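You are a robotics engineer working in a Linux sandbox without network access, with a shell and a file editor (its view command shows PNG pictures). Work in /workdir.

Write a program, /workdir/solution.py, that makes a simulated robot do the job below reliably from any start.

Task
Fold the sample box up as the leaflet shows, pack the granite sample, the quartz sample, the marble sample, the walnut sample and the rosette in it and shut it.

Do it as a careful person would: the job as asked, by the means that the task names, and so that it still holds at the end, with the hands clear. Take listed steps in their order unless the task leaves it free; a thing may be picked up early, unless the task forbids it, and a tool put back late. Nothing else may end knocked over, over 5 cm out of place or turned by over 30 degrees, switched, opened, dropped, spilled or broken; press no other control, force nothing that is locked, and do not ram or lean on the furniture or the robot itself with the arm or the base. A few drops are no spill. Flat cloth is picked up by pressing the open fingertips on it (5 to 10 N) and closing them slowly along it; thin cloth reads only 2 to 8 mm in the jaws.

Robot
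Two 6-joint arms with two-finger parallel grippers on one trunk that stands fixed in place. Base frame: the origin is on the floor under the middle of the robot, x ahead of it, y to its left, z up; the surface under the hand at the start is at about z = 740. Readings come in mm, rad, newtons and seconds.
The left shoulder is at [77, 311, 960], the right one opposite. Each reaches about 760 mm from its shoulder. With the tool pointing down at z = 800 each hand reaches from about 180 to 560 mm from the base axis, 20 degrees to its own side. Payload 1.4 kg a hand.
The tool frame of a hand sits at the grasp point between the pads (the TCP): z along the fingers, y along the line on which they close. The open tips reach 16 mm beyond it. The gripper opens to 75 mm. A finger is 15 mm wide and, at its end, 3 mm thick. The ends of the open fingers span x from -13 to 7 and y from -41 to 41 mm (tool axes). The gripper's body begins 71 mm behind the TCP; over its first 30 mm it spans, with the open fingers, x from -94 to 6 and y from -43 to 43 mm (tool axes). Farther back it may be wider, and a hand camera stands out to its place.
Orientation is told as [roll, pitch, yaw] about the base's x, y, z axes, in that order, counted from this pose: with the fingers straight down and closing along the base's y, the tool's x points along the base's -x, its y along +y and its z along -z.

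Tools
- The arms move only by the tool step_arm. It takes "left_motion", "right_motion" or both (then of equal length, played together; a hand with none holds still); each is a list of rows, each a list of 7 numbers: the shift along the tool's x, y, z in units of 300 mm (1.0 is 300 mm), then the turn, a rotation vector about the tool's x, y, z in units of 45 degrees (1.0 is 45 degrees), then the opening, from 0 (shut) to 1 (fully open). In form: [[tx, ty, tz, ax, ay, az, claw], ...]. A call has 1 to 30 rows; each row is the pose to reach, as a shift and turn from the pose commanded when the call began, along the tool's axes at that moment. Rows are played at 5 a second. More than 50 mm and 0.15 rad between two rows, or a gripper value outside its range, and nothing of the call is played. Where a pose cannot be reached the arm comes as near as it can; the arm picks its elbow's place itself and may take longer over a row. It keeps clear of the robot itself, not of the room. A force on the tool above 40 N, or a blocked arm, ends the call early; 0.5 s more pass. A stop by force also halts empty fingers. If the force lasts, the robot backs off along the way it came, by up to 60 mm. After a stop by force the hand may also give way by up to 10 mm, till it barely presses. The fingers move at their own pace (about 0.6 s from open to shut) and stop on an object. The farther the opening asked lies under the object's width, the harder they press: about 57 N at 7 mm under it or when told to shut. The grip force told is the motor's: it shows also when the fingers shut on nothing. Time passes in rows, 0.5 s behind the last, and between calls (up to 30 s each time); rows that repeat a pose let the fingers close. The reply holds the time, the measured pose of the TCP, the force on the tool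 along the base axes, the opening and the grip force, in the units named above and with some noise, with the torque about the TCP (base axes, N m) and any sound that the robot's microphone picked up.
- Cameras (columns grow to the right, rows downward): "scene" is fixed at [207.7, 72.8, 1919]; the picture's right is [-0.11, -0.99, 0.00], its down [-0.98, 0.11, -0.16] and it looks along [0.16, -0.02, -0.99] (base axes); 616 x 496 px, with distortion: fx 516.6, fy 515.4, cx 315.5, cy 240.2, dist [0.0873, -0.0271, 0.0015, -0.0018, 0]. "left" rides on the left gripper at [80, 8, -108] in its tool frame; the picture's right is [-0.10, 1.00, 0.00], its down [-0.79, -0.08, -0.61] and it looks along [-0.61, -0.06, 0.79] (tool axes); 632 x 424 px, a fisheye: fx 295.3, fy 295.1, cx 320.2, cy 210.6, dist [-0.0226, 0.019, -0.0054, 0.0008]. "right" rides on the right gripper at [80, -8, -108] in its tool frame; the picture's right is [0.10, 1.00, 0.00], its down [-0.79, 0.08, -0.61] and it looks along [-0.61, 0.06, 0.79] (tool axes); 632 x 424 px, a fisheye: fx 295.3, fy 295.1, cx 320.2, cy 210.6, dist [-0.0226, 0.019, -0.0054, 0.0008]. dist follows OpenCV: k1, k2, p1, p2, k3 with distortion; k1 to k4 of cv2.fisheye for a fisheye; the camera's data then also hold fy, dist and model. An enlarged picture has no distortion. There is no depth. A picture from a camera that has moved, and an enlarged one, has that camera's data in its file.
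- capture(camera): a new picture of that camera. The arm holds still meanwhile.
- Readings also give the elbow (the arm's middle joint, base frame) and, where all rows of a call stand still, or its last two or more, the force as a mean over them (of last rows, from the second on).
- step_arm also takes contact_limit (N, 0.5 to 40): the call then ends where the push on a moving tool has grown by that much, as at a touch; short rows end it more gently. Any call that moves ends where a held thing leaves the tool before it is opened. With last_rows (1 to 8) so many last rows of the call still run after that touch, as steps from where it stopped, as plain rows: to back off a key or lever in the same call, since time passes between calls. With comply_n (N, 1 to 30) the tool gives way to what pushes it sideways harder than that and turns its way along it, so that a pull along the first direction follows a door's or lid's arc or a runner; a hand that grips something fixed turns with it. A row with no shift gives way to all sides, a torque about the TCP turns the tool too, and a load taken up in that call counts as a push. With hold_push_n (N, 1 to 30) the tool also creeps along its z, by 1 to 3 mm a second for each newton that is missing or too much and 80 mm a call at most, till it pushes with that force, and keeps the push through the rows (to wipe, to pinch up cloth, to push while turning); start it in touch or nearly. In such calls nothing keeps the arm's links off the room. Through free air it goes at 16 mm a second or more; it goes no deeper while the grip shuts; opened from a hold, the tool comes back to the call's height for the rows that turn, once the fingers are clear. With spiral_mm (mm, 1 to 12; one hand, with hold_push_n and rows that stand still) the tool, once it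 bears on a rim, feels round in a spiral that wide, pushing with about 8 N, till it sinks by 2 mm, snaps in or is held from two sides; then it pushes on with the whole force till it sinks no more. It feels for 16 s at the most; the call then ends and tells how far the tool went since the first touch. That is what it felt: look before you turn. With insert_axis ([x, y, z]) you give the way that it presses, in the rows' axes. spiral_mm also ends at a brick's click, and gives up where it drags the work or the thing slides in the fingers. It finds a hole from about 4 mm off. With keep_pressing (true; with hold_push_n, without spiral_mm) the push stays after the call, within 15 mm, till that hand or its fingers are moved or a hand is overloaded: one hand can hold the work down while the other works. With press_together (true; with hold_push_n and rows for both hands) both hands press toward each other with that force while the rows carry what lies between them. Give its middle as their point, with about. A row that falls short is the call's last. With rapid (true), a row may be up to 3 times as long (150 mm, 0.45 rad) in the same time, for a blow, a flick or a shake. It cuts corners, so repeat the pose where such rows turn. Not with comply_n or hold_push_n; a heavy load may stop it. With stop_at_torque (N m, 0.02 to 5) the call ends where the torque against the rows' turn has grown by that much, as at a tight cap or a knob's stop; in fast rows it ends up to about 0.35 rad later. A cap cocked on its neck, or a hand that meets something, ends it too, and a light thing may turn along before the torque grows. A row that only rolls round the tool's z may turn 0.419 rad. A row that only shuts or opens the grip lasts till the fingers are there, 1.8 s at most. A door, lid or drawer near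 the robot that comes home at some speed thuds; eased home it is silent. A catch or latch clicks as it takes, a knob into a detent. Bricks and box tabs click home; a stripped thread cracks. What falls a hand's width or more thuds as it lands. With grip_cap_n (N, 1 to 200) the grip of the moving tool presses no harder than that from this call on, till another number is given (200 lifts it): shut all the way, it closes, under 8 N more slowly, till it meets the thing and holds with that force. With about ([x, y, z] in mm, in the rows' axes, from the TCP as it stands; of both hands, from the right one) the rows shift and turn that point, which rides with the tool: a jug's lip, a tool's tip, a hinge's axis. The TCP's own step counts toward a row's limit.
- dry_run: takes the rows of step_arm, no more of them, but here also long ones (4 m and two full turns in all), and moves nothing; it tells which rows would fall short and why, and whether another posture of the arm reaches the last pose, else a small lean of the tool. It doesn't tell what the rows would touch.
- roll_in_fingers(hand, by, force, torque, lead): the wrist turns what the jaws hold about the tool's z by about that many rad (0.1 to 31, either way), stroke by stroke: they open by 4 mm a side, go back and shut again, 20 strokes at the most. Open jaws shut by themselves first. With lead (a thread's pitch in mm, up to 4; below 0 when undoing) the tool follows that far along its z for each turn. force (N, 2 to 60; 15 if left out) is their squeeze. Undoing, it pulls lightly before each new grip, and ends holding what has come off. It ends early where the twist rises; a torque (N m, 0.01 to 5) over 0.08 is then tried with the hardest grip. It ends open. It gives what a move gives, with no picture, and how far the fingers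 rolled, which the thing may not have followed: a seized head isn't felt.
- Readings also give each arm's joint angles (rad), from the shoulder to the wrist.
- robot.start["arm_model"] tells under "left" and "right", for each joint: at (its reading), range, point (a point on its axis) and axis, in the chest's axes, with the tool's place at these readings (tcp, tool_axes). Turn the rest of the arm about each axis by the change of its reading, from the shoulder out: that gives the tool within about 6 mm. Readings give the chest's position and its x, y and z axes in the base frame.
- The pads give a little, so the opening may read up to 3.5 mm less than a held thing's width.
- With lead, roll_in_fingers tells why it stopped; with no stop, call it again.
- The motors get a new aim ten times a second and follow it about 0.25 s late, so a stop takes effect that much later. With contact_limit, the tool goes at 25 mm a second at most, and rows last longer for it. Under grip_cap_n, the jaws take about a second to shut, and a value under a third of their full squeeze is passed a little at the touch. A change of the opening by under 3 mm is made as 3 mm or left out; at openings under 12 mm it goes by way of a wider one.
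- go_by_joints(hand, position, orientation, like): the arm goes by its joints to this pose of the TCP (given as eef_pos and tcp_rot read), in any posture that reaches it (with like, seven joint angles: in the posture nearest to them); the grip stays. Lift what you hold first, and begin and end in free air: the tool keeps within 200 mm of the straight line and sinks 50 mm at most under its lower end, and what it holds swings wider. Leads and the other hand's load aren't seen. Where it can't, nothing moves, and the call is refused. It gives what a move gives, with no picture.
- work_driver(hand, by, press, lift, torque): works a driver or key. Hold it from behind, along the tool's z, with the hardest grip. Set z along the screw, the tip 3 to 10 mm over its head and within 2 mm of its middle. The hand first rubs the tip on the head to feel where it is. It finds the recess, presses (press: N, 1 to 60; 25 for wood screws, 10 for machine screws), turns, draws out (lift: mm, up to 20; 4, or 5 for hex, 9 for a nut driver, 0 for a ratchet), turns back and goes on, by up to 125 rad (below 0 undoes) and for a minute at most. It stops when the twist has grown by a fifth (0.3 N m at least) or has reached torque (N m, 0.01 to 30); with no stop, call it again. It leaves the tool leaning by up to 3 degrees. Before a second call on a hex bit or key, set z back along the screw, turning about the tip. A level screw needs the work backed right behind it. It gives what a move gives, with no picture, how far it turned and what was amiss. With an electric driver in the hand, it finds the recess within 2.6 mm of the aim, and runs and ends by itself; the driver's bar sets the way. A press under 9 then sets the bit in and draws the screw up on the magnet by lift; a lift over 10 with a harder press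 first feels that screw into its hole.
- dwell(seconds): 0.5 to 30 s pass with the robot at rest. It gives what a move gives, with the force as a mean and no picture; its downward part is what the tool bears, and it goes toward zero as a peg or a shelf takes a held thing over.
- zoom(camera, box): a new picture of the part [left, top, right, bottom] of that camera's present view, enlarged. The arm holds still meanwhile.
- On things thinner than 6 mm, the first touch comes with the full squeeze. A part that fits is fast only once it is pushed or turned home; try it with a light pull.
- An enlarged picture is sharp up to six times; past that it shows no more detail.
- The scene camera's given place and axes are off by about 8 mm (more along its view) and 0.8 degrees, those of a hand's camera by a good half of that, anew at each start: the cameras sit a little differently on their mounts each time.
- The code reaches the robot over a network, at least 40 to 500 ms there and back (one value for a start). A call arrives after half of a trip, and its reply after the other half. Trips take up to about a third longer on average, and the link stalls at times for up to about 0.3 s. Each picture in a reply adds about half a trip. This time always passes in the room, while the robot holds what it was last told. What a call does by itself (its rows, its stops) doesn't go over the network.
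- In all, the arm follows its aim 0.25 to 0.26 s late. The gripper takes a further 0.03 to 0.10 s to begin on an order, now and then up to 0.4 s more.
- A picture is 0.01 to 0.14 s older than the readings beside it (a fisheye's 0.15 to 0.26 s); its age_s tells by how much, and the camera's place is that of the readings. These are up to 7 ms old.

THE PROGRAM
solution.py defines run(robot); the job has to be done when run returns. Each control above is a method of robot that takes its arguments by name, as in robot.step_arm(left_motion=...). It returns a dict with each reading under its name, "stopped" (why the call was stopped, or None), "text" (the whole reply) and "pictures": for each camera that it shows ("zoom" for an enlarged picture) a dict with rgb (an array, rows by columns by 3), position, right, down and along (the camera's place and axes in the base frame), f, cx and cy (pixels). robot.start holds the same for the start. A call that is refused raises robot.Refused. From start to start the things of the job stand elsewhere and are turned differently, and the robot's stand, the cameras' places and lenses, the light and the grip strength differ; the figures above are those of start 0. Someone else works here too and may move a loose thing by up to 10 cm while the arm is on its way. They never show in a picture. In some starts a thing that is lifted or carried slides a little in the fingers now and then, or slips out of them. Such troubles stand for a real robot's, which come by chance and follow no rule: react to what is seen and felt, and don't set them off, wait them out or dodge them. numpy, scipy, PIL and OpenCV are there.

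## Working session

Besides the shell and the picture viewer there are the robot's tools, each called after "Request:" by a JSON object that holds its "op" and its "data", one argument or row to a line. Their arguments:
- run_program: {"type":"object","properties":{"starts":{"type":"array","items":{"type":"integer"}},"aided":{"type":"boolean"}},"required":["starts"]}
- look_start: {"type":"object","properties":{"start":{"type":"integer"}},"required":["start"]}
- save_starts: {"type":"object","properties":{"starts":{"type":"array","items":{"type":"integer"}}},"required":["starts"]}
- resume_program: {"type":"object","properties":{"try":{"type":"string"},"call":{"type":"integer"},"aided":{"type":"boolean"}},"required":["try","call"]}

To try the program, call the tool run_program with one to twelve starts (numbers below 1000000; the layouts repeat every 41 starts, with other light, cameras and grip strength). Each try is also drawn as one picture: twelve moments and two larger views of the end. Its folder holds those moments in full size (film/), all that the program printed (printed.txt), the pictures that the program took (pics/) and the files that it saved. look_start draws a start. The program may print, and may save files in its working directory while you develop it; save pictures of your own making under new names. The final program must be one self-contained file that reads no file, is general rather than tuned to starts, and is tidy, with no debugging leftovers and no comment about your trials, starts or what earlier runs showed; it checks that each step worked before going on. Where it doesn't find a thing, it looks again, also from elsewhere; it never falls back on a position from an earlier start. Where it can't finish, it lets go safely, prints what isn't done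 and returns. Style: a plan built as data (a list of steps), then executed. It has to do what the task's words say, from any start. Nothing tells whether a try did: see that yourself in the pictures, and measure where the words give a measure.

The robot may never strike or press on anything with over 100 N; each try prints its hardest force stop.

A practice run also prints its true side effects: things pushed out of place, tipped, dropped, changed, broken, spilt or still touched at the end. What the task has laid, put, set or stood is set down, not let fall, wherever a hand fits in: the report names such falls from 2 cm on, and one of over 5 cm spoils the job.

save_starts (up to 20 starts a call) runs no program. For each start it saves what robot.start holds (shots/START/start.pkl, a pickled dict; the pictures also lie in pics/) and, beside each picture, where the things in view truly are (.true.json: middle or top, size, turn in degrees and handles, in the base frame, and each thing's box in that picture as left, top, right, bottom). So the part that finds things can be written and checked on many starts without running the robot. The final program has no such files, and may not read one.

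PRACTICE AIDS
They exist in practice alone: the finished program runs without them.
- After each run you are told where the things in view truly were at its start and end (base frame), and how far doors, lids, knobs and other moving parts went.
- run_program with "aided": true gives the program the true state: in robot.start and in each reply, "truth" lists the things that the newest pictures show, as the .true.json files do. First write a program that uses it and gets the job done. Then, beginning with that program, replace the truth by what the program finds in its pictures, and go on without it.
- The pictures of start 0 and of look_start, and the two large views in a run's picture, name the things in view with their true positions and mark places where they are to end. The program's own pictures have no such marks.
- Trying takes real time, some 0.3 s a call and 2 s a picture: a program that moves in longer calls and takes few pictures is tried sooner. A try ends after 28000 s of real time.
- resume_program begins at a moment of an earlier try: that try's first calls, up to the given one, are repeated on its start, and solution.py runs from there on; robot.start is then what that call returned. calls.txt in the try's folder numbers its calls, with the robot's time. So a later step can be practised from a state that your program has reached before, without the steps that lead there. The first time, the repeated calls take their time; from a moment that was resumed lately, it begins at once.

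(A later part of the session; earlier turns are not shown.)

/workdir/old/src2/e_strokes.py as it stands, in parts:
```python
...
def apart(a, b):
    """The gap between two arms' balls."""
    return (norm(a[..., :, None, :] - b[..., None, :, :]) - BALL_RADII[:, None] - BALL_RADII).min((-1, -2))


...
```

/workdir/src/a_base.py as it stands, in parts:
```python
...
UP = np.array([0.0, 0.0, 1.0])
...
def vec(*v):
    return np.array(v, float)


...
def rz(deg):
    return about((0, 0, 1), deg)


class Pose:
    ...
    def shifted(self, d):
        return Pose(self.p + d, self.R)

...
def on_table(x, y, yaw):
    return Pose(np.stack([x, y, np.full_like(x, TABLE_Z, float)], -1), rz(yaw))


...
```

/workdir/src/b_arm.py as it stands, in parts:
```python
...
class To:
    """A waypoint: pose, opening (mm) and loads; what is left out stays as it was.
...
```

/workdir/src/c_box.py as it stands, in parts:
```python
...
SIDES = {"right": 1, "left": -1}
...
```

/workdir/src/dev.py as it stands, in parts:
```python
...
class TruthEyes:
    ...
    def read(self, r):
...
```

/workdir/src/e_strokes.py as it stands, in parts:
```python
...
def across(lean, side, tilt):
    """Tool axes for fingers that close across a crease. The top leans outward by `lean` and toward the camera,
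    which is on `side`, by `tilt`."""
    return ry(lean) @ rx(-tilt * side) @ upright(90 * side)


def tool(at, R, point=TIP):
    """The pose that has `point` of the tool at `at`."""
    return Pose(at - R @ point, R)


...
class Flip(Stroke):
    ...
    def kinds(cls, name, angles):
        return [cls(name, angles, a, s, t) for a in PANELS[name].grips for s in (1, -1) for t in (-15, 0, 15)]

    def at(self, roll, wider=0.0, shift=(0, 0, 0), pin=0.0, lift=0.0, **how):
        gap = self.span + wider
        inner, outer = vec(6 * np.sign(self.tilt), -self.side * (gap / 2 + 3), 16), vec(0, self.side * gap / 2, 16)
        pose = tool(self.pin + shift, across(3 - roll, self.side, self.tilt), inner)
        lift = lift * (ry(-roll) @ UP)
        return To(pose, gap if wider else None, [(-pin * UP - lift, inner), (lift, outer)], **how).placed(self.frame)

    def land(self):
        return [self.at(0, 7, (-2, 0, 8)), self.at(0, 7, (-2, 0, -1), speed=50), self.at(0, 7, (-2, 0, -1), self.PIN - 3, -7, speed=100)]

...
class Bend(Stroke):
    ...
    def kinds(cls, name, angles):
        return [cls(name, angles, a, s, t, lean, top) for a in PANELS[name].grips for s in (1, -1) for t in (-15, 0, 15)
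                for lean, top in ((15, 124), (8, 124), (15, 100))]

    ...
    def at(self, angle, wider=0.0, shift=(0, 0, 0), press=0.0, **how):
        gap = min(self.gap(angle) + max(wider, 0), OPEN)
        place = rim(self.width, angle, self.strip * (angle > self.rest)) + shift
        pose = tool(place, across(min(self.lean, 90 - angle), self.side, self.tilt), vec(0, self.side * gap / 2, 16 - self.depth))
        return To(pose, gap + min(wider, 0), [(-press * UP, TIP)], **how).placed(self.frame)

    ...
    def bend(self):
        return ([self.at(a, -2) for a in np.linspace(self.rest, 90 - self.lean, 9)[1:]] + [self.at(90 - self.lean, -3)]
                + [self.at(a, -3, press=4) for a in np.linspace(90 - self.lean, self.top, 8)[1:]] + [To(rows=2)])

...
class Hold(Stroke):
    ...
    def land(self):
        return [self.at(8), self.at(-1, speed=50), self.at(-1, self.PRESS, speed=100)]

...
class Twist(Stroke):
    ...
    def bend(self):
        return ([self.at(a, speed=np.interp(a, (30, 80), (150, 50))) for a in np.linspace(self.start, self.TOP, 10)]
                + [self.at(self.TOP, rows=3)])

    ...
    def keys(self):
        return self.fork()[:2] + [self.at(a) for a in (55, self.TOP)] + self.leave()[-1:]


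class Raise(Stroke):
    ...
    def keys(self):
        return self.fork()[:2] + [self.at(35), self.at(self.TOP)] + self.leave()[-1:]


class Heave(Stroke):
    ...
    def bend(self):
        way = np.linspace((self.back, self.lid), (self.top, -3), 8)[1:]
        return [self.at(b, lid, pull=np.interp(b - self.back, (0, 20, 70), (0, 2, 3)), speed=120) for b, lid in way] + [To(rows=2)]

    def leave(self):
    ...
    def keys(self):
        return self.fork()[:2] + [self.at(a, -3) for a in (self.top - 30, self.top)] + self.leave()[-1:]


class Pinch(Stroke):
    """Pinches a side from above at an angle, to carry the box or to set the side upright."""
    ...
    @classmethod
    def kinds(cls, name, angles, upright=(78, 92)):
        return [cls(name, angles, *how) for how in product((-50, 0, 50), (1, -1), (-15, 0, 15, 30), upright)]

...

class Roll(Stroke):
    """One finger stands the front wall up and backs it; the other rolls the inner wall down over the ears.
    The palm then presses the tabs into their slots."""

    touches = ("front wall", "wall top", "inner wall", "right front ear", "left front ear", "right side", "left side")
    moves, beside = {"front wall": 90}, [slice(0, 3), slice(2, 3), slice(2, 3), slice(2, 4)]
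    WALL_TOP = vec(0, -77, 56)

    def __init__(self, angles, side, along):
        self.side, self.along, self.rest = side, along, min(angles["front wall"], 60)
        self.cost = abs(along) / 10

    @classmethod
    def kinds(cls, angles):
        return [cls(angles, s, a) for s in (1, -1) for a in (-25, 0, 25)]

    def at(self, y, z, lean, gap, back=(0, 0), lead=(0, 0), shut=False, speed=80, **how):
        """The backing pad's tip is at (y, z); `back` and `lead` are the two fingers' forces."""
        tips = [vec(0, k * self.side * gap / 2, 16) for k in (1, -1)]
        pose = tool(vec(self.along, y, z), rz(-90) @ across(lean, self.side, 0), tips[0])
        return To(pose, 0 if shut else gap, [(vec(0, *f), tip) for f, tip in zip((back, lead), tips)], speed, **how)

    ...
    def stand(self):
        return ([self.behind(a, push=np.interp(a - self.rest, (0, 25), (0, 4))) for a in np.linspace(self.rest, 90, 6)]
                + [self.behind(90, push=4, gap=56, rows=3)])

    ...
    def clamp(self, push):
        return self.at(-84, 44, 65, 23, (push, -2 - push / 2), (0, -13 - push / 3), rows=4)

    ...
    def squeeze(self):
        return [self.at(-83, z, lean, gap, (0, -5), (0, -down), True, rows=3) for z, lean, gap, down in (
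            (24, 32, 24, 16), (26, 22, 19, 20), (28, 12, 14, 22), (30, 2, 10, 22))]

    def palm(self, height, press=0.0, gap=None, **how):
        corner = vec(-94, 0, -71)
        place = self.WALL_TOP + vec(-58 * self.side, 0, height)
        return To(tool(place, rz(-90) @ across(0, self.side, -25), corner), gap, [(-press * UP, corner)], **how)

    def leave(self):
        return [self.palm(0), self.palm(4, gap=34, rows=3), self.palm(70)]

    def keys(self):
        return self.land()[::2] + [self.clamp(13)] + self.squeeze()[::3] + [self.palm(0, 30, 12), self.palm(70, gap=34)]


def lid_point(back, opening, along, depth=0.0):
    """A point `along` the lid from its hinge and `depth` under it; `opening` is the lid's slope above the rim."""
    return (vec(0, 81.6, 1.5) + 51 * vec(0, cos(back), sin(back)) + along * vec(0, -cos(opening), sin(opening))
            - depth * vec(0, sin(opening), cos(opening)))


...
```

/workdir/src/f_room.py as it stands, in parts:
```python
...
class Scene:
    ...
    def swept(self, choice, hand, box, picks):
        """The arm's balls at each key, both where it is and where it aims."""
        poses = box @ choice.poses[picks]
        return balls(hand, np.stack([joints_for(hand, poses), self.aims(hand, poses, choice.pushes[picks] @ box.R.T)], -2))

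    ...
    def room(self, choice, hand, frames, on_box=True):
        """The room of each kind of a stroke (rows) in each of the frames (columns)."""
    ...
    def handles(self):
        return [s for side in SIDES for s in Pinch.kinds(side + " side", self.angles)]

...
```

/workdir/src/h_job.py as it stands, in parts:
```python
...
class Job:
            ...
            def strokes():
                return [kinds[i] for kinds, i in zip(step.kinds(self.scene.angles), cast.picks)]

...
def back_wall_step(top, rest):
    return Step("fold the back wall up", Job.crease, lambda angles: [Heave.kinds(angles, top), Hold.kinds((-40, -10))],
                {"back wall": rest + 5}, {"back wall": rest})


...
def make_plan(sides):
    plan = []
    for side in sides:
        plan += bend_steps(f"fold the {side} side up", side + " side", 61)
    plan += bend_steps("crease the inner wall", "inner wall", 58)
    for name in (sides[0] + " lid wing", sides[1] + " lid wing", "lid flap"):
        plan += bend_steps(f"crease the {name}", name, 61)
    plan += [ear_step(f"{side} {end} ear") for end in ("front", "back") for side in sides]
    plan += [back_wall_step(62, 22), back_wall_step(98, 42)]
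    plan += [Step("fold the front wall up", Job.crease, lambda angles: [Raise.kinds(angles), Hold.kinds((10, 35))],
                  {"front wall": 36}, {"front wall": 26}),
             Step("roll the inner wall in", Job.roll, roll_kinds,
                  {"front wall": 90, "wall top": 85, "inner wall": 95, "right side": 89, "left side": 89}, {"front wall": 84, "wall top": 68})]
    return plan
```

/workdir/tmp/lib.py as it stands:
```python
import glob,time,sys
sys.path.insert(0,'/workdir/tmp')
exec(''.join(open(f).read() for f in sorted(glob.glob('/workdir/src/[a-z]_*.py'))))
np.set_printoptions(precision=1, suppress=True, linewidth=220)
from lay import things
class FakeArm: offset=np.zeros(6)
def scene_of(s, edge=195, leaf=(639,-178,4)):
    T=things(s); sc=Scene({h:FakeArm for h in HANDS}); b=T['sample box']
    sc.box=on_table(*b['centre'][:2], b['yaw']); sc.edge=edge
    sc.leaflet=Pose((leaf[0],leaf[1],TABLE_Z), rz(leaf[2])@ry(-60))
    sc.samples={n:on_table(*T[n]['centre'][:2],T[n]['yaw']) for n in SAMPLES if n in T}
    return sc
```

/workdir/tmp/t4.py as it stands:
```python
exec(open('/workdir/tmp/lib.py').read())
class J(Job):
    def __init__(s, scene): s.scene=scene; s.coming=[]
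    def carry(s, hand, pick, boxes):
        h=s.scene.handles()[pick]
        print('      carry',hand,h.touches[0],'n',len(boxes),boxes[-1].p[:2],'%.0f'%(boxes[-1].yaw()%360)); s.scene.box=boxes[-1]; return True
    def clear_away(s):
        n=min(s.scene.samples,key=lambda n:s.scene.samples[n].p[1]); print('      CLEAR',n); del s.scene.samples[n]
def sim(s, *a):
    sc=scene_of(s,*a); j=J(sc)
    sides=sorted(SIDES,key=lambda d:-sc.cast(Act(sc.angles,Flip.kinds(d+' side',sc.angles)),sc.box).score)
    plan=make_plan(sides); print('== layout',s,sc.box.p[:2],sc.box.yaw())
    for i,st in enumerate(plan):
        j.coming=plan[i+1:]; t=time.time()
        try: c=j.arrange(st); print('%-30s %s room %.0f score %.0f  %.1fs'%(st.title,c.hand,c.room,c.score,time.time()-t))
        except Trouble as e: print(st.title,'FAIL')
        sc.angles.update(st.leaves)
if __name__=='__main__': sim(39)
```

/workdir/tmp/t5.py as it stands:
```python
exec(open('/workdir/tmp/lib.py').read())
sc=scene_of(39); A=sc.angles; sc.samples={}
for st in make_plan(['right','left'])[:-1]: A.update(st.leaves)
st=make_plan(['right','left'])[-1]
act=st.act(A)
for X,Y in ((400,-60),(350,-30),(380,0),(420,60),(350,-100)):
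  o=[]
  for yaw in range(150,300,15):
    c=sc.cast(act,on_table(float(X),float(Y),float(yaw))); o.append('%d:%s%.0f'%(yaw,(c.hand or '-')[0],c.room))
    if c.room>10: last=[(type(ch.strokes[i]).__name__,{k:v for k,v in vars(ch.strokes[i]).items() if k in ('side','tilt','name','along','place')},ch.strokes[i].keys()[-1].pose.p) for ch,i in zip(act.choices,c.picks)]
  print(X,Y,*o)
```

```bash
cd /workdir && python3 - <<'E'
e=open('src/e_strokes.py').read()
e=e.replace('''        way = np.linspace((self.back, self.lid), (self.top, -3), 8)[1:]
        return [self.at(b, lid, pull=np.interp(b - self.back, (0, 20, 70), (0, 2, 3)), speed=120) for b, lid in way] + [To(rows=2)]
''','''        way = np.linspace((self.back, self.lid), (self.top, -7), 8)[1:]
        return [self.at(b, lid, pull=np.interp(b, (20, 85, 108), (2, 3.5, 7)), speed=120) for b, lid in way] + [To(rows=2)]
''').replace("[self.at(a, -3) for a in (self.top - 30, self.top)]","self.bend()[3:7:3]")
e=e.replace("[self.at(35), self.at(self.TOP)] + self.leave()","[self.at(35), self.bend()[-1]] + self.leave()")
e=e.replace("[self.at(a) for a in (55, self.TOP)] + self.leave()","[self.at(a) for a in (55, self.TOP)] + self.leave()")
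i=e.index('class Roll'); j=e.index('def lid_point')
r=e[i:j]
r=r.replace('''[slice(0, 3), slice(2, 3), slice(2, 3), slice(2, 4)]
    WALL_TOP = vec(0, -77, 56)
''','''[slice(0, 4), slice(3, 4), slice(3, 4), slice(3, 5)]
    TILT = -26.0
''')
r=r.replace('''        self.side, self.along, self.rest = side, along, min(angles["front wall"], 60)
        self.cost = abs(along) / 10
''','''        self.side, self.along, self.rest = side, side * along, min(angles["front wall"], 60)
''').replace("for a in (-25, 0, 25)]","for a in (42, 55)]").replace("rz(-90) @ across(lean, self.side, 0), tips[0])","rz(-90) @ across(lean, self.side, self.TILT), tips[0])")
k=r.index('    def palm')
r=r[:k]+'''    def palm(self, height, press=0.0, gap=None, **how):
        corner, pose = vec(-94, 0, -71), self.at(-81.6, 0, 0, 9).pose
        return To(pose.shifted(UP * (56 + height - (pose @ corner)[2])), gap, [(-press * UP, corner)], **how)

    def leave(self):
        return [self.palm(0), self.palm(2, gap=30, rows=3), self.palm(70)]

    def keys(self):
        return (self.land()[::2] + [self.stand()[-1], self.clamp(13)] + self.squeeze()[::3]
                + [self.palm(0, 30, 12), self.palm(70, gap=30)])


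'''
e=e[:i]+r+e[j:]
open('src/e_strokes.py','w').write(e)
f=open('src/f_room.py').read()
f=f.replace('''        return [s for side in SIDES for s in Pinch.kinds(side + " side", self.angles)]''','''        """The grips for carrying; a side that is set upright would press the back wall down with its ear."""
        upright = (0,) if self.angles["back wall"] > 12 else (78, 92)
        return [s for side in SIDES for s in Pinch.kinds(side + " side", self.angles, upright)]''')
open('src/f_room.py','w').write(f)
e=open('src/e_strokes.py').read().replace("def kinds(cls, name, angles, upright=(78, 92)):","def kinds(cls, name, angles, upright):")
open('src/e_strokes.py','w').write(e)
h=open('src/h_job.py').read()
h=h.replace("back_wall_step(62, 22), back_wall_step(98, 42)","back_wall_step(66, 20), back_wall_step(108, 50)")
open('src/h_job.py','w').write(h)
E
python3 tmp/t5.py; python3 tmp/t4.py | tail -16
```

```text
400 -60 150:--99 165:--99 180:--99 195:l-0 210:l-0 225:l-5 240:--99 255:--99 270:--99 285:--99
350 -30 150:--99 165:--99 180:l-43 195:l-40 210:--99 225:--99 240:--99 255:--99 270:--99 285:--99
380 0 150:--99 165:--99 180:l-42 195:l-33 210:l-7 225:--99 240:--99 255:--99 270:--99 285:--99
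420 60 150:--99 165:--99 180:l-50 195:l-50 210:l-50 225:l-50 240:--99 255:--99 270:--99 285:--99
350 -100 150:--99 165:--99 180:l-37 195:l-0 210:--99 225:--99 240:--99 255:--99 270:--99 285:--99
      carry right left side n 8 [450. -43.] 90
fold the right front ear in    left room 25 score 19  38.0s
fold the left front ear in     right room 25 score 19  0.5s
      carry right left side n 11 [330. -43.] 240
fold the right back ear in     right room 18 score 17  23.6s
fold the left back ear in      left room 20 score 15  0.6s
fold the back wall up          right room 25 score 21  0.8s
      carry right right side n 4 [420. -43.] 225
fold the back wall up          right room 4 score -0  19.4s
fold the front wall up         left room 12 score 6  26.1s
      CLEAR quartz sample
      CLEAR granite sample
      CLEAR walnut sample
      CLEAR rosette
      CLEAR marble sample
roll the inner wall in FAIL
```

```bash
cd /workdir && python3 - <<'E'
e=open('src/e_strokes.py').read()
e=e.replace('''    TILT = -26.0

    def __init__(self, angles, side, along):
        self.side, self.along, self.rest = side, side * along, min(angles["front wall"], 60)
''','''
    def __init__(self, angles, side, along, tilt):
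        self.side, self.along, self.tilt, self.rest = side, side * along, tilt, min(angles["front wall"], 60)
        self.cost = abs(tilt) / 5
''').replace("[cls(angles, s, a) for s in (1, -1) for a in (42, 55)]","[cls(angles, s, a, t) for s in (1, -1) for a in (36, 50) for t in (0, -12)]").replace("across(lean, self.side, self.TILT)","across(lean, self.side, self.tilt)")
e=e.replace('''        corner, pose = vec(-94, 0, -71), self.at(-81.6, 0, 0, 9).pose
''','''        corner, pose = vec(-94, 0, -71), tool(vec(self.along, -77.5, 0), rz(-90) @ across(0, self.side, -26))
''')
open('src/e_strokes.py','w').write(e)
E
cat >> tmp/t5.py <<'E'
for B in (on_table(400.,-60.,195.),on_table(400.,-60.,210.)):
 main=act.choices[0]; R=sc.room(main,'left',B[None])[:,0]; print(R)
 for i in np.flatnonzero(R>0):
  body=sc.swept(main,'left',B,i); o=[]
  for ch,keys in zip(act.choices[1:],main.first.beside):
    own=sc.room(ch,'right',B[None])[:,0]; ap=apart(sc.swept(ch,'right',B,slice(None))[:,:,None],body[keys]).min((1,2,3))
    j=np.argmax(np.minimum(own,ap)); o.append((int(own[j]),int(ap[j]),getattr(ch.strokes[j],'name','')))
  print(i,o)
E
python3 tmp/t5.py
```

```text
400 -60 150:--99 165:--99 180:--99 195:l7 210:l7 225:--99 240:--99 255:--99 270:--99 285:--99
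350 -30 150:--99 165:--99 180:l-43 195:l-21 210:--99 225:--99 240:--99 255:--99 270:--99 285:--99
380 0 150:--99 165:--99 180:l-42 195:l-4 210:--99 225:--99 240:--99 255:--99 270:--99 285:--99
420 60 150:--99 165:--99 180:l-50 195:l-50 210:l-50 225:--99 240:--99 255:--99 270:--99 285:--99
350 -100 150:--99 165:--99 180:--99 195:l-2 210:--99 225:--99 240:--99 255:--99 270:--99 285:--99
[  5.7   5.7  11.1  12.5 -36.5 -16.4 -40.  -19.8]
0 [(25, 26, ''), (18, 27, 'right side'), (25, 17, 'left side'), (18, 9, 'right side')]
1 [(25, 25, ''), (18, 38, 'right side'), (25, 2, 'left side'), (18, 16, 'right side')]
2 [(25, 25, ''), (18, 18, 'right side'), (25, 25, 'left side'), (25, 10, 'left side')]
3 [(25, 32, ''), (18, 28, 'right side'), (25, 8, 'left side'), (18, 13, 'right side')]
[-12.7   7.2 -16.1   0.3   1.4 -20.2   9.3 -10.1]
1 [(25, 25, ''), (25, 38, 'right side'), (25, 2, 'left side'), (25, 18, 'right side')]
3 [(25, 28, ''), (25, 28, 'right side'), (25, 8, 'left side'), (25, 13, 'right side')]
4 [(25, 29, ''), (25, 23, 'right side'), (25, 29, 'left side'), (25, 11, 'left side')]
6 [(25, 36, ''), (25, 25, 'right side'), (25, 19, 'left side'), (25, 10, 'right side')]
```

```bash
cd /workdir; wc -l src/*; cat mk.sh
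```

```text
  198 src/a_base.py
  168 src/b_arm.py
   97 src/c_box.py
  119 src/d_view.py
  132 src/dev.py
  430 src/e_strokes.py
  214 src/f_room.py
    5 src/g_eyes.py
  241 src/h_job.py
 1604 total
#!/bin/bash
cd /workdir; cat src/[a-z]_*.py src/dev.py "$1" > solution.py; python3 -c "import solution"
```

```bash
cd /workdir; cat src/a_base.py src/b_arm.py
```

```text
from itertools import groupby, product

import numpy as np
import cv2
from scipy import ndimage
from scipy.optimize import least_squares
from scipy.sparse import csgraph, csr_matrix
from scipy.spatial.transform import Rotation

HANDS = ("left", "right")
OTHER = {"left": "right", "right": "left"}
TABLE_Z = 740.0
UP = np.array([0.0, 0.0, 1.0])
TOOL_DOWN = np.diag([-1.0, 1.0, -1.0])


class Trouble(Exception):
    """A step did not work."""


# ---------------------------------------------------------------- geometry

def vec(*v):
    return np.array(v, float)


def unit(v):
    v = np.asarray(v, float)
    return v / np.linalg.norm(v, axis=-1, keepdims=True)


def norm(v):
    return np.linalg.norm(v, axis=-1)


def sin(deg):
    return np.sin(np.radians(deg))


def cos(deg):
    return np.cos(np.radians(deg))


def wrap(deg, period=360.0):
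    return (deg + period / 2) % period - period / 2


def rot(v):
    """Rotation matrix of a rotation vector."""
    return cv2.Rodrigues(np.asarray(v, float))[0]


def log_rot(R):
    return Rotation.from_matrix(R).as_rotvec()


def about(axis, deg):
    """Rotation matrices about a unit axis, for one angle or an array of them."""
    K = np.cross(np.eye(3), axis)
    deg = np.asarray(deg, float)[..., None, None]
    return np.eye(3) + sin(deg) * K + (1 - cos(deg)) * (K @ K)


def rx(deg):
    return about((1, 0, 0), deg)


def ry(deg):
    return about((0, 1, 0), deg)


def rz(deg):
    return about((0, 0, 1), deg)


class Pose:
    """A place and a set of axes, or an array of them. `a @ b` chains poses, `a @ points` maps points."""

    def __init__(self, p=(0, 0, 0), R=None):
        self.p = np.array(p, float)
        self.R = np.eye(3) if R is None else np.array(R, float)

    @staticmethod
    def stack(poses):
        return Pose([a.p for a in poses], [a.R for a in poses])

    def __getitem__(self, index):
        return Pose(self.p[index], self.R[index])

    def __matmul__(self, other):
        if isinstance(other, Pose):
            return Pose(self @ other.p, self.R @ other.R)
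        if self.R.ndim == 2:
            return np.asarray(other, float) @ self.R.T + self.p
        return np.einsum("...ij,...j->...i", self.R, np.asarray(other, float)) + self.p

    def spread(self, points):
        """All points mapped by each pose."""
        return points @ np.swapaxes(self.R, -1, -2) + self.p[..., None, :]

    def inv(self):
        back = np.swapaxes(self.R, -1, -2)
        return Pose(-np.einsum("...ij,...j->...i", back, self.p), back)

    def shifted(self, d):
        return Pose(self.p + d, self.R)

    def towards(self, other, t):
        return Pose(self.p + t * (other.p - self.p), rot(t * log_rot(other.R @ self.R.T)) @ self.R)

    def yaw(self):
        return np.degrees(np.arctan2(self.R[..., 1, 0], self.R[..., 0, 0]))


def turn_about(point, R):
    point = np.asarray(point, float)
    return Pose(point - R @ point, R)


def on_table(x, y, yaw):
    return Pose(np.stack([x, y, np.full_like(x, TABLE_Z, float)], -1), rz(yaw))


def nudge(pose, x):
    return pose @ Pose(x[:3], rot(x[3:6]))


# -------------------------------------------------------------- kinematics
# Joints, in degrees and alike for both arms: azimuth, shoulder, elbow, wrist pitch, wrist swing, roll.

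SHOULDER = {"left": vec(60, 300, 960), "right": vec(60, -300, 960)}
SHOULDER_OUT, UPPER_ARM, FOREARM, WRIST_LINK = 20.0, 264.0, np.hypot(245, 60), 74.0
FOREARM_KINK = np.degrees(np.arctan2(60, 245))
WRIST_TO_TCP = vec(44, 0, 166.3)
LOWEST = vec(-145, -88, FOREARM_KINK + 12, -88, -88, -118)
HIGHEST = vec(145, 118, 175, 88, 88, 118)
LINK_MASS = vec(1.47, 0.98, 0.47, 0.40, 0.70)


def arm_points(hand, q):
    """The shoulder, the elbow and the two joints of the wrist."""
    pitch = np.cumsum(q[..., 1:4], -1) - (0, FOREARM_KINK, 0)
    links = vec(UPPER_ARM, FOREARM, WRIST_LINK)
    start = np.zeros_like(q[..., :1])
    out = SHOULDER_OUT + np.concatenate([start, np.cumsum(links * sin(pitch), -1)], -1)
    high = np.concatenate([start, np.cumsum(links * cos(pitch), -1)], -1)
    return SHOULDER[hand] + np.stack([out * cos(q[..., :1]), out * sin(q[..., :1]), high], -1)


def tool_at(hand, q):
    R = rz(q[..., 0]) @ ry(q[..., 1:4].sum(-1)) @ rx(q[..., 4]) @ rz(q[..., 5])
    return Pose(arm_points(hand, q)[..., 3, :] + R @ WRIST_TO_TCP, R)


def joints_for(hand, pose):
    """The joints for a pose; where it is too far, the elbow comes out below its range."""
    w = pose.p - pose.R @ WRIST_TO_TCP - SHOULDER[hand]
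    azimuth = np.degrees(np.arctan2(w[..., 1], w[..., 0]))
    R = rz(-azimuth) @ pose.R
    swing = -np.degrees(np.arcsin(np.clip(R[..., 1, 2], -1, 1)))
    pitch = np.degrees(np.arctan2(R[..., 0, 2], R[..., 2, 2])) % 360
    across = R[..., 0, :] * cos(pitch)[..., None] - R[..., 2, :] * sin(pitch)[..., None]
    roll = np.degrees(np.arctan2(-across[..., 1], across[..., 0]))
    out = norm(w[..., :2]) - SHOULDER_OUT - WRIST_LINK * sin(pitch)
    high = w[..., 2] - WRIST_LINK * cos(pitch)
    c = (out ** 2 + high ** 2 - UPPER_ARM ** 2 - FOREARM ** 2) / (2 * UPPER_ARM * FOREARM)
    bend = np.degrees(np.arccos(np.clip(c, -1, 1)))
    shoulder = np.degrees(np.arctan2(out, high) - np.arctan2(FOREARM * sin(bend), UPPER_ARM + FOREARM * cos(bend)))
    elbow = bend + FOREARM_KINK
    return np.stack([azimuth, shoulder, elbow - 60 * np.maximum(c - 1, 0), pitch - shoulder - elbow, swing, roll], -1)


def joint_room(q):
    """How far (degrees) the nearest joint is from the end of its range."""
    return np.minimum(q - LOWEST, HIGHEST - q).min(-1)


def joint_axes(hand, q):
    """A point on each joint's axis, and the axis."""
    points, R = arm_points(hand, q), rz(q[..., 0]) @ ry(q[..., 1:4].sum(-1))
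    points = points[..., [0, 0, 1, 2, 3, 3], :]
    points[..., 0, :] = SHOULDER[hand]
    level = R[..., 1]
    return points, np.stack([UP + 0 * level, level, level, level, R[..., 0], (R @ rx(q[..., 4]))[..., 2]], -2)


def joint_torques(hand, q, wrench):
    """What the joints bear (N m) of a force (N) and torque (N mm) at the TCP."""
    points, axes = joint_axes(hand, q)
    lever = tool_at(hand, q).p[..., None, :] - points
    return (axes * (np.cross(lever, wrench[..., None, :3]) + wrench[..., None, 3:])).sum(-1) / 1000


def weight_torques(hand, q):
    points, axes = joint_axes(hand, q)
    middles = np.r_[(points[1:5] + points[2:6]) / 2, [tool_at(hand, q) @ (-40, 0, -90)]]
    pull = np.outer(LINK_MASS, -9.81e-3 * UP)
    return np.array([0.0] + [axes[i] @ np.cross(middles[i - 1:] - points[i], pull[i - 1:]).sum(0) for i in range(1, 6)])


# ------------------------------------------------------------------ motion

FRICTION_LAG = vec(0.17, 0.36, 0.23, 0.17, 0.23, 0.17)    # degrees that a joint trails its aim
GIVE = np.degrees(1 / vec(80, 80, 80, 10, 10, 10))        # degrees per N m that a joint yields
SAG = vec(0, 0.035, 0.04, 0.35, 0.1, 0)                   # the same for what the readings don't show
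OPEN = 75.0
TIP = vec(0, 0, 16)
NO_PUSH = np.zeros(6)


def camera_pose(picture):
    R = np.c_[picture["right"], picture["down"], picture["along"]]
    return Pose(picture["position"], Rotation.from_matrix(R).as_matrix())


class Arm:
    """One arm. Poses are true ones: the readings corrected by the calibration."""

    def __init__(self, name, start):
        self.name = name
        self.offset = np.zeros(6)
        self.read(start)
        self.mount_told = self.told.inv() @ camera_pose(start["pictures"][name])
        self.mount = self.mount_told
        self.gap, self.in_doubt = OPEN, False
        self.aim_at_reading()

    def read(self, reply):
        n = self.name
        self.told = Pose(reply[n + "_eef_pos"], Rotation.from_euler("xyz", reply[n + "_tcp_rot"]).as_matrix() @ TOOL_DOWN)
        self.q = joints_for(n, self.told)
        self.width, self.grip = reply[n + "_gripper_width"], reply[n + "_grip_force"]
        self.force = np.array(reply[n + "_wrist_force"])

    def aim_at_reading(self):
        self.aim, self.q_goal, self.lead, self.push = self.told, self.q, np.zeros(6), NO_PUSH

    def recover_aim(self):
        """At rest in free air: where the arm is well off its goal after a stop, so is the commanded pose."""
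        off = tool_at(self.name, self.q_goal).inv() @ self.told
        if norm(off.p) > 3.5 or norm(log_rot(off.R)) > 0.025:
            self.aim = self.aim @ off
        self.in_doubt = False

    def bend(self, q):
        return self.offset + SAG * weight_torques(self.name, q)

    def pose_at(self, q):
        return tool_at(self.name, q + self.bend(q))

    @property
    def pose(self):
        return self.pose_at(self.q)

    @property
    def goal(self):
        return self.pose_at(self.q_goal)

    def solve(self, goal):
        """The joint readings at which the tool truly has this pose."""
        q = joints_for(self.name, goal)
        return q - self.bend(q)

    def next_aim(self, goal, push):
        """The pose to command so that the tool gets to `goal` and exerts the wrench `push`."""
        q = self.solve(goal)
        self.lead = np.clip(self.lead + 3 * (q - self.q_goal), -FRICTION_LAG, FRICTION_LAG)
        self.q_goal, self.push = q, push
        q = q + self.lead + GIVE * joint_torques(self.name, q, push)
        return tool_at(self.name, np.clip(q, LOWEST + 0.2, HIGHEST - 0.2))


class To:
    """A waypoint: pose, opening (mm) and loads; what is left out stays as it was.

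    A load is a force (N) that the tool is to exert and the point of the tool where it does so."""

    def __init__(self, pose=None, gap=None, loads=None, speed=150.0, rows=1):
        self.pose, self.gap, self.loads, self.speed, self.rows = pose, gap, loads, speed, rows

    def placed(self, frame):
        return To(self.pose and frame @ self.pose, self.gap,
                  self.loads and [(frame.R @ force, point) for force, point in self.loads], self.speed, self.rows)

    def wrench(self, pose):
        return sum((np.r_[force, np.cross(pose.R @ point, force)] for force, point in self.loads), NO_PUSH)


class Body:
    """Both arms and the cameras."""

    def __init__(self, robot):
        self.robot = robot
        self.arms = {h: Arm(h, robot.start) for h in HANDS}
        self.heard = ""

    def take(self, reply):
        self.heard += str(reply.get("heard") or "")
        for arm in self.arms.values():
            arm.read(reply)
        return reply

    def wait(self, seconds):
        self.take(self.robot.dwell(seconds=seconds))

    @staticmethod
    def rows_of(arm, way):
        pose, gap, push, rows = arm.goal, arm.gap, arm.push, []
        for to in way:
            end = to.pose or pose
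            end_gap = gap if to.gap is None else float(np.clip(to.gap, 0, OPEN))
            end_push = push if to.loads is None else to.wrench(end)
            travel = max(norm(end.p - pose.p), norm((end_push - push)[:3]) * 2.5)
            turn = norm(log_rot(end.R @ pose.R.T))
            n = int(np.ceil(max(to.rows, travel / (to.speed / 5), turn / (to.speed / 1500)) - 1e-6))
            for t in np.arange(1, n + 1) / n:
                rows.append((pose.towards(end, t), gap + t * (end_gap - gap), push + t * (end_push - push)))
            pose, gap, push = end, end_gap, end_push
        return rows

    def move(self, ways, frame=None, **options):
        """Plays waypoints, {hand: [waypoint, ...]}, given in `frame`; returns why it was stopped, or None."""
        rows = {h: self.rows_of(self.arms[h], [to.placed(frame) if frame else to for to in way]) for h, way in ways.items()}
        longest = vec(47, 0.14) * (3 if options.get("rapid") else 1)
        aims = [{h: (self.arms[h].aim, self.arms[h].gap) for h in rows}]
        for i in range(max(len(r) for r in rows.values())):
            last, new = aims[-1], {}
            for h, r in rows.items():
                pose, gap, push = r[min(i, len(r) - 1)]
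                new[h] = (self.arms[h].next_aim(pose, push), gap)
            steps = [last[h][0].inv() @ new[h][0] for h in rows]
            n = int(max((vec(norm(d.p), norm(log_rot(d.R))) / longest).max() for d in steps)) + 1
            aims += [{h: (last[h][0].towards(new[h][0], k / n), new[h][1]) for h in rows} for k in range(1, n + 1)]
        for first in range(1, len(aims), 30):
            motion = {}
            for h in rows:
                arm = self.arms[h]
                origin, motion[h + "_motion"] = arm.aim.inv(), []
                for arm.aim, arm.gap in (row[h] for row in aims[first:first + 30]):
                    d = origin @ arm.aim
                    motion[h + "_motion"].append([*(d.p / 300), *(log_rot(d.R) / (np.pi / 4)), arm.gap / OPEN])
            reply = self.take(self.robot.step_arm(**motion, **options))
            for h in rows:
                self.arms[h].in_doubt |= bool(reply["stopped"]) or any("out of reach" in key for key in reply)
                if reply["stopped"]:
                    self.arms[h].aim_at_reading()
            if reply["stopped"]:
                return reply["stopped"]
        return None

    def swing(self, hand, stops, gap=None):
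        """Waypoints that take the arm by its joints through the joint angles `stops`."""
        arm, way = self.arms[hand], []
        q = arm.q_goal
        for end in np.clip(stops, LOWEST + 1, HIGHEST - 1):
            poses = tool_at(hand, q + np.outer(np.linspace(0, 1, 9), end - q))
            turn = sum(norm(log_rot(b @ a.T)) for a, b in zip(poses.R, poses.R[1:]))
            n = int(np.ceil(max(norm(np.diff(poses.p, axis=0)).sum() / 70, turn / 0.26)))
            way += [To(arm.pose_at(q + (end - q) * k / n), gap, [], speed=1000) for k in range(1, n + 1)]
            q = end
        return way

    def look(self, hand):
        """A picture of a hand's camera, placed by the calibration."""
        arm = self.arms[hand]
        return View(self.robot.capture(camera=hand)["pictures"][hand], arm.pose @ arm.mount)
```

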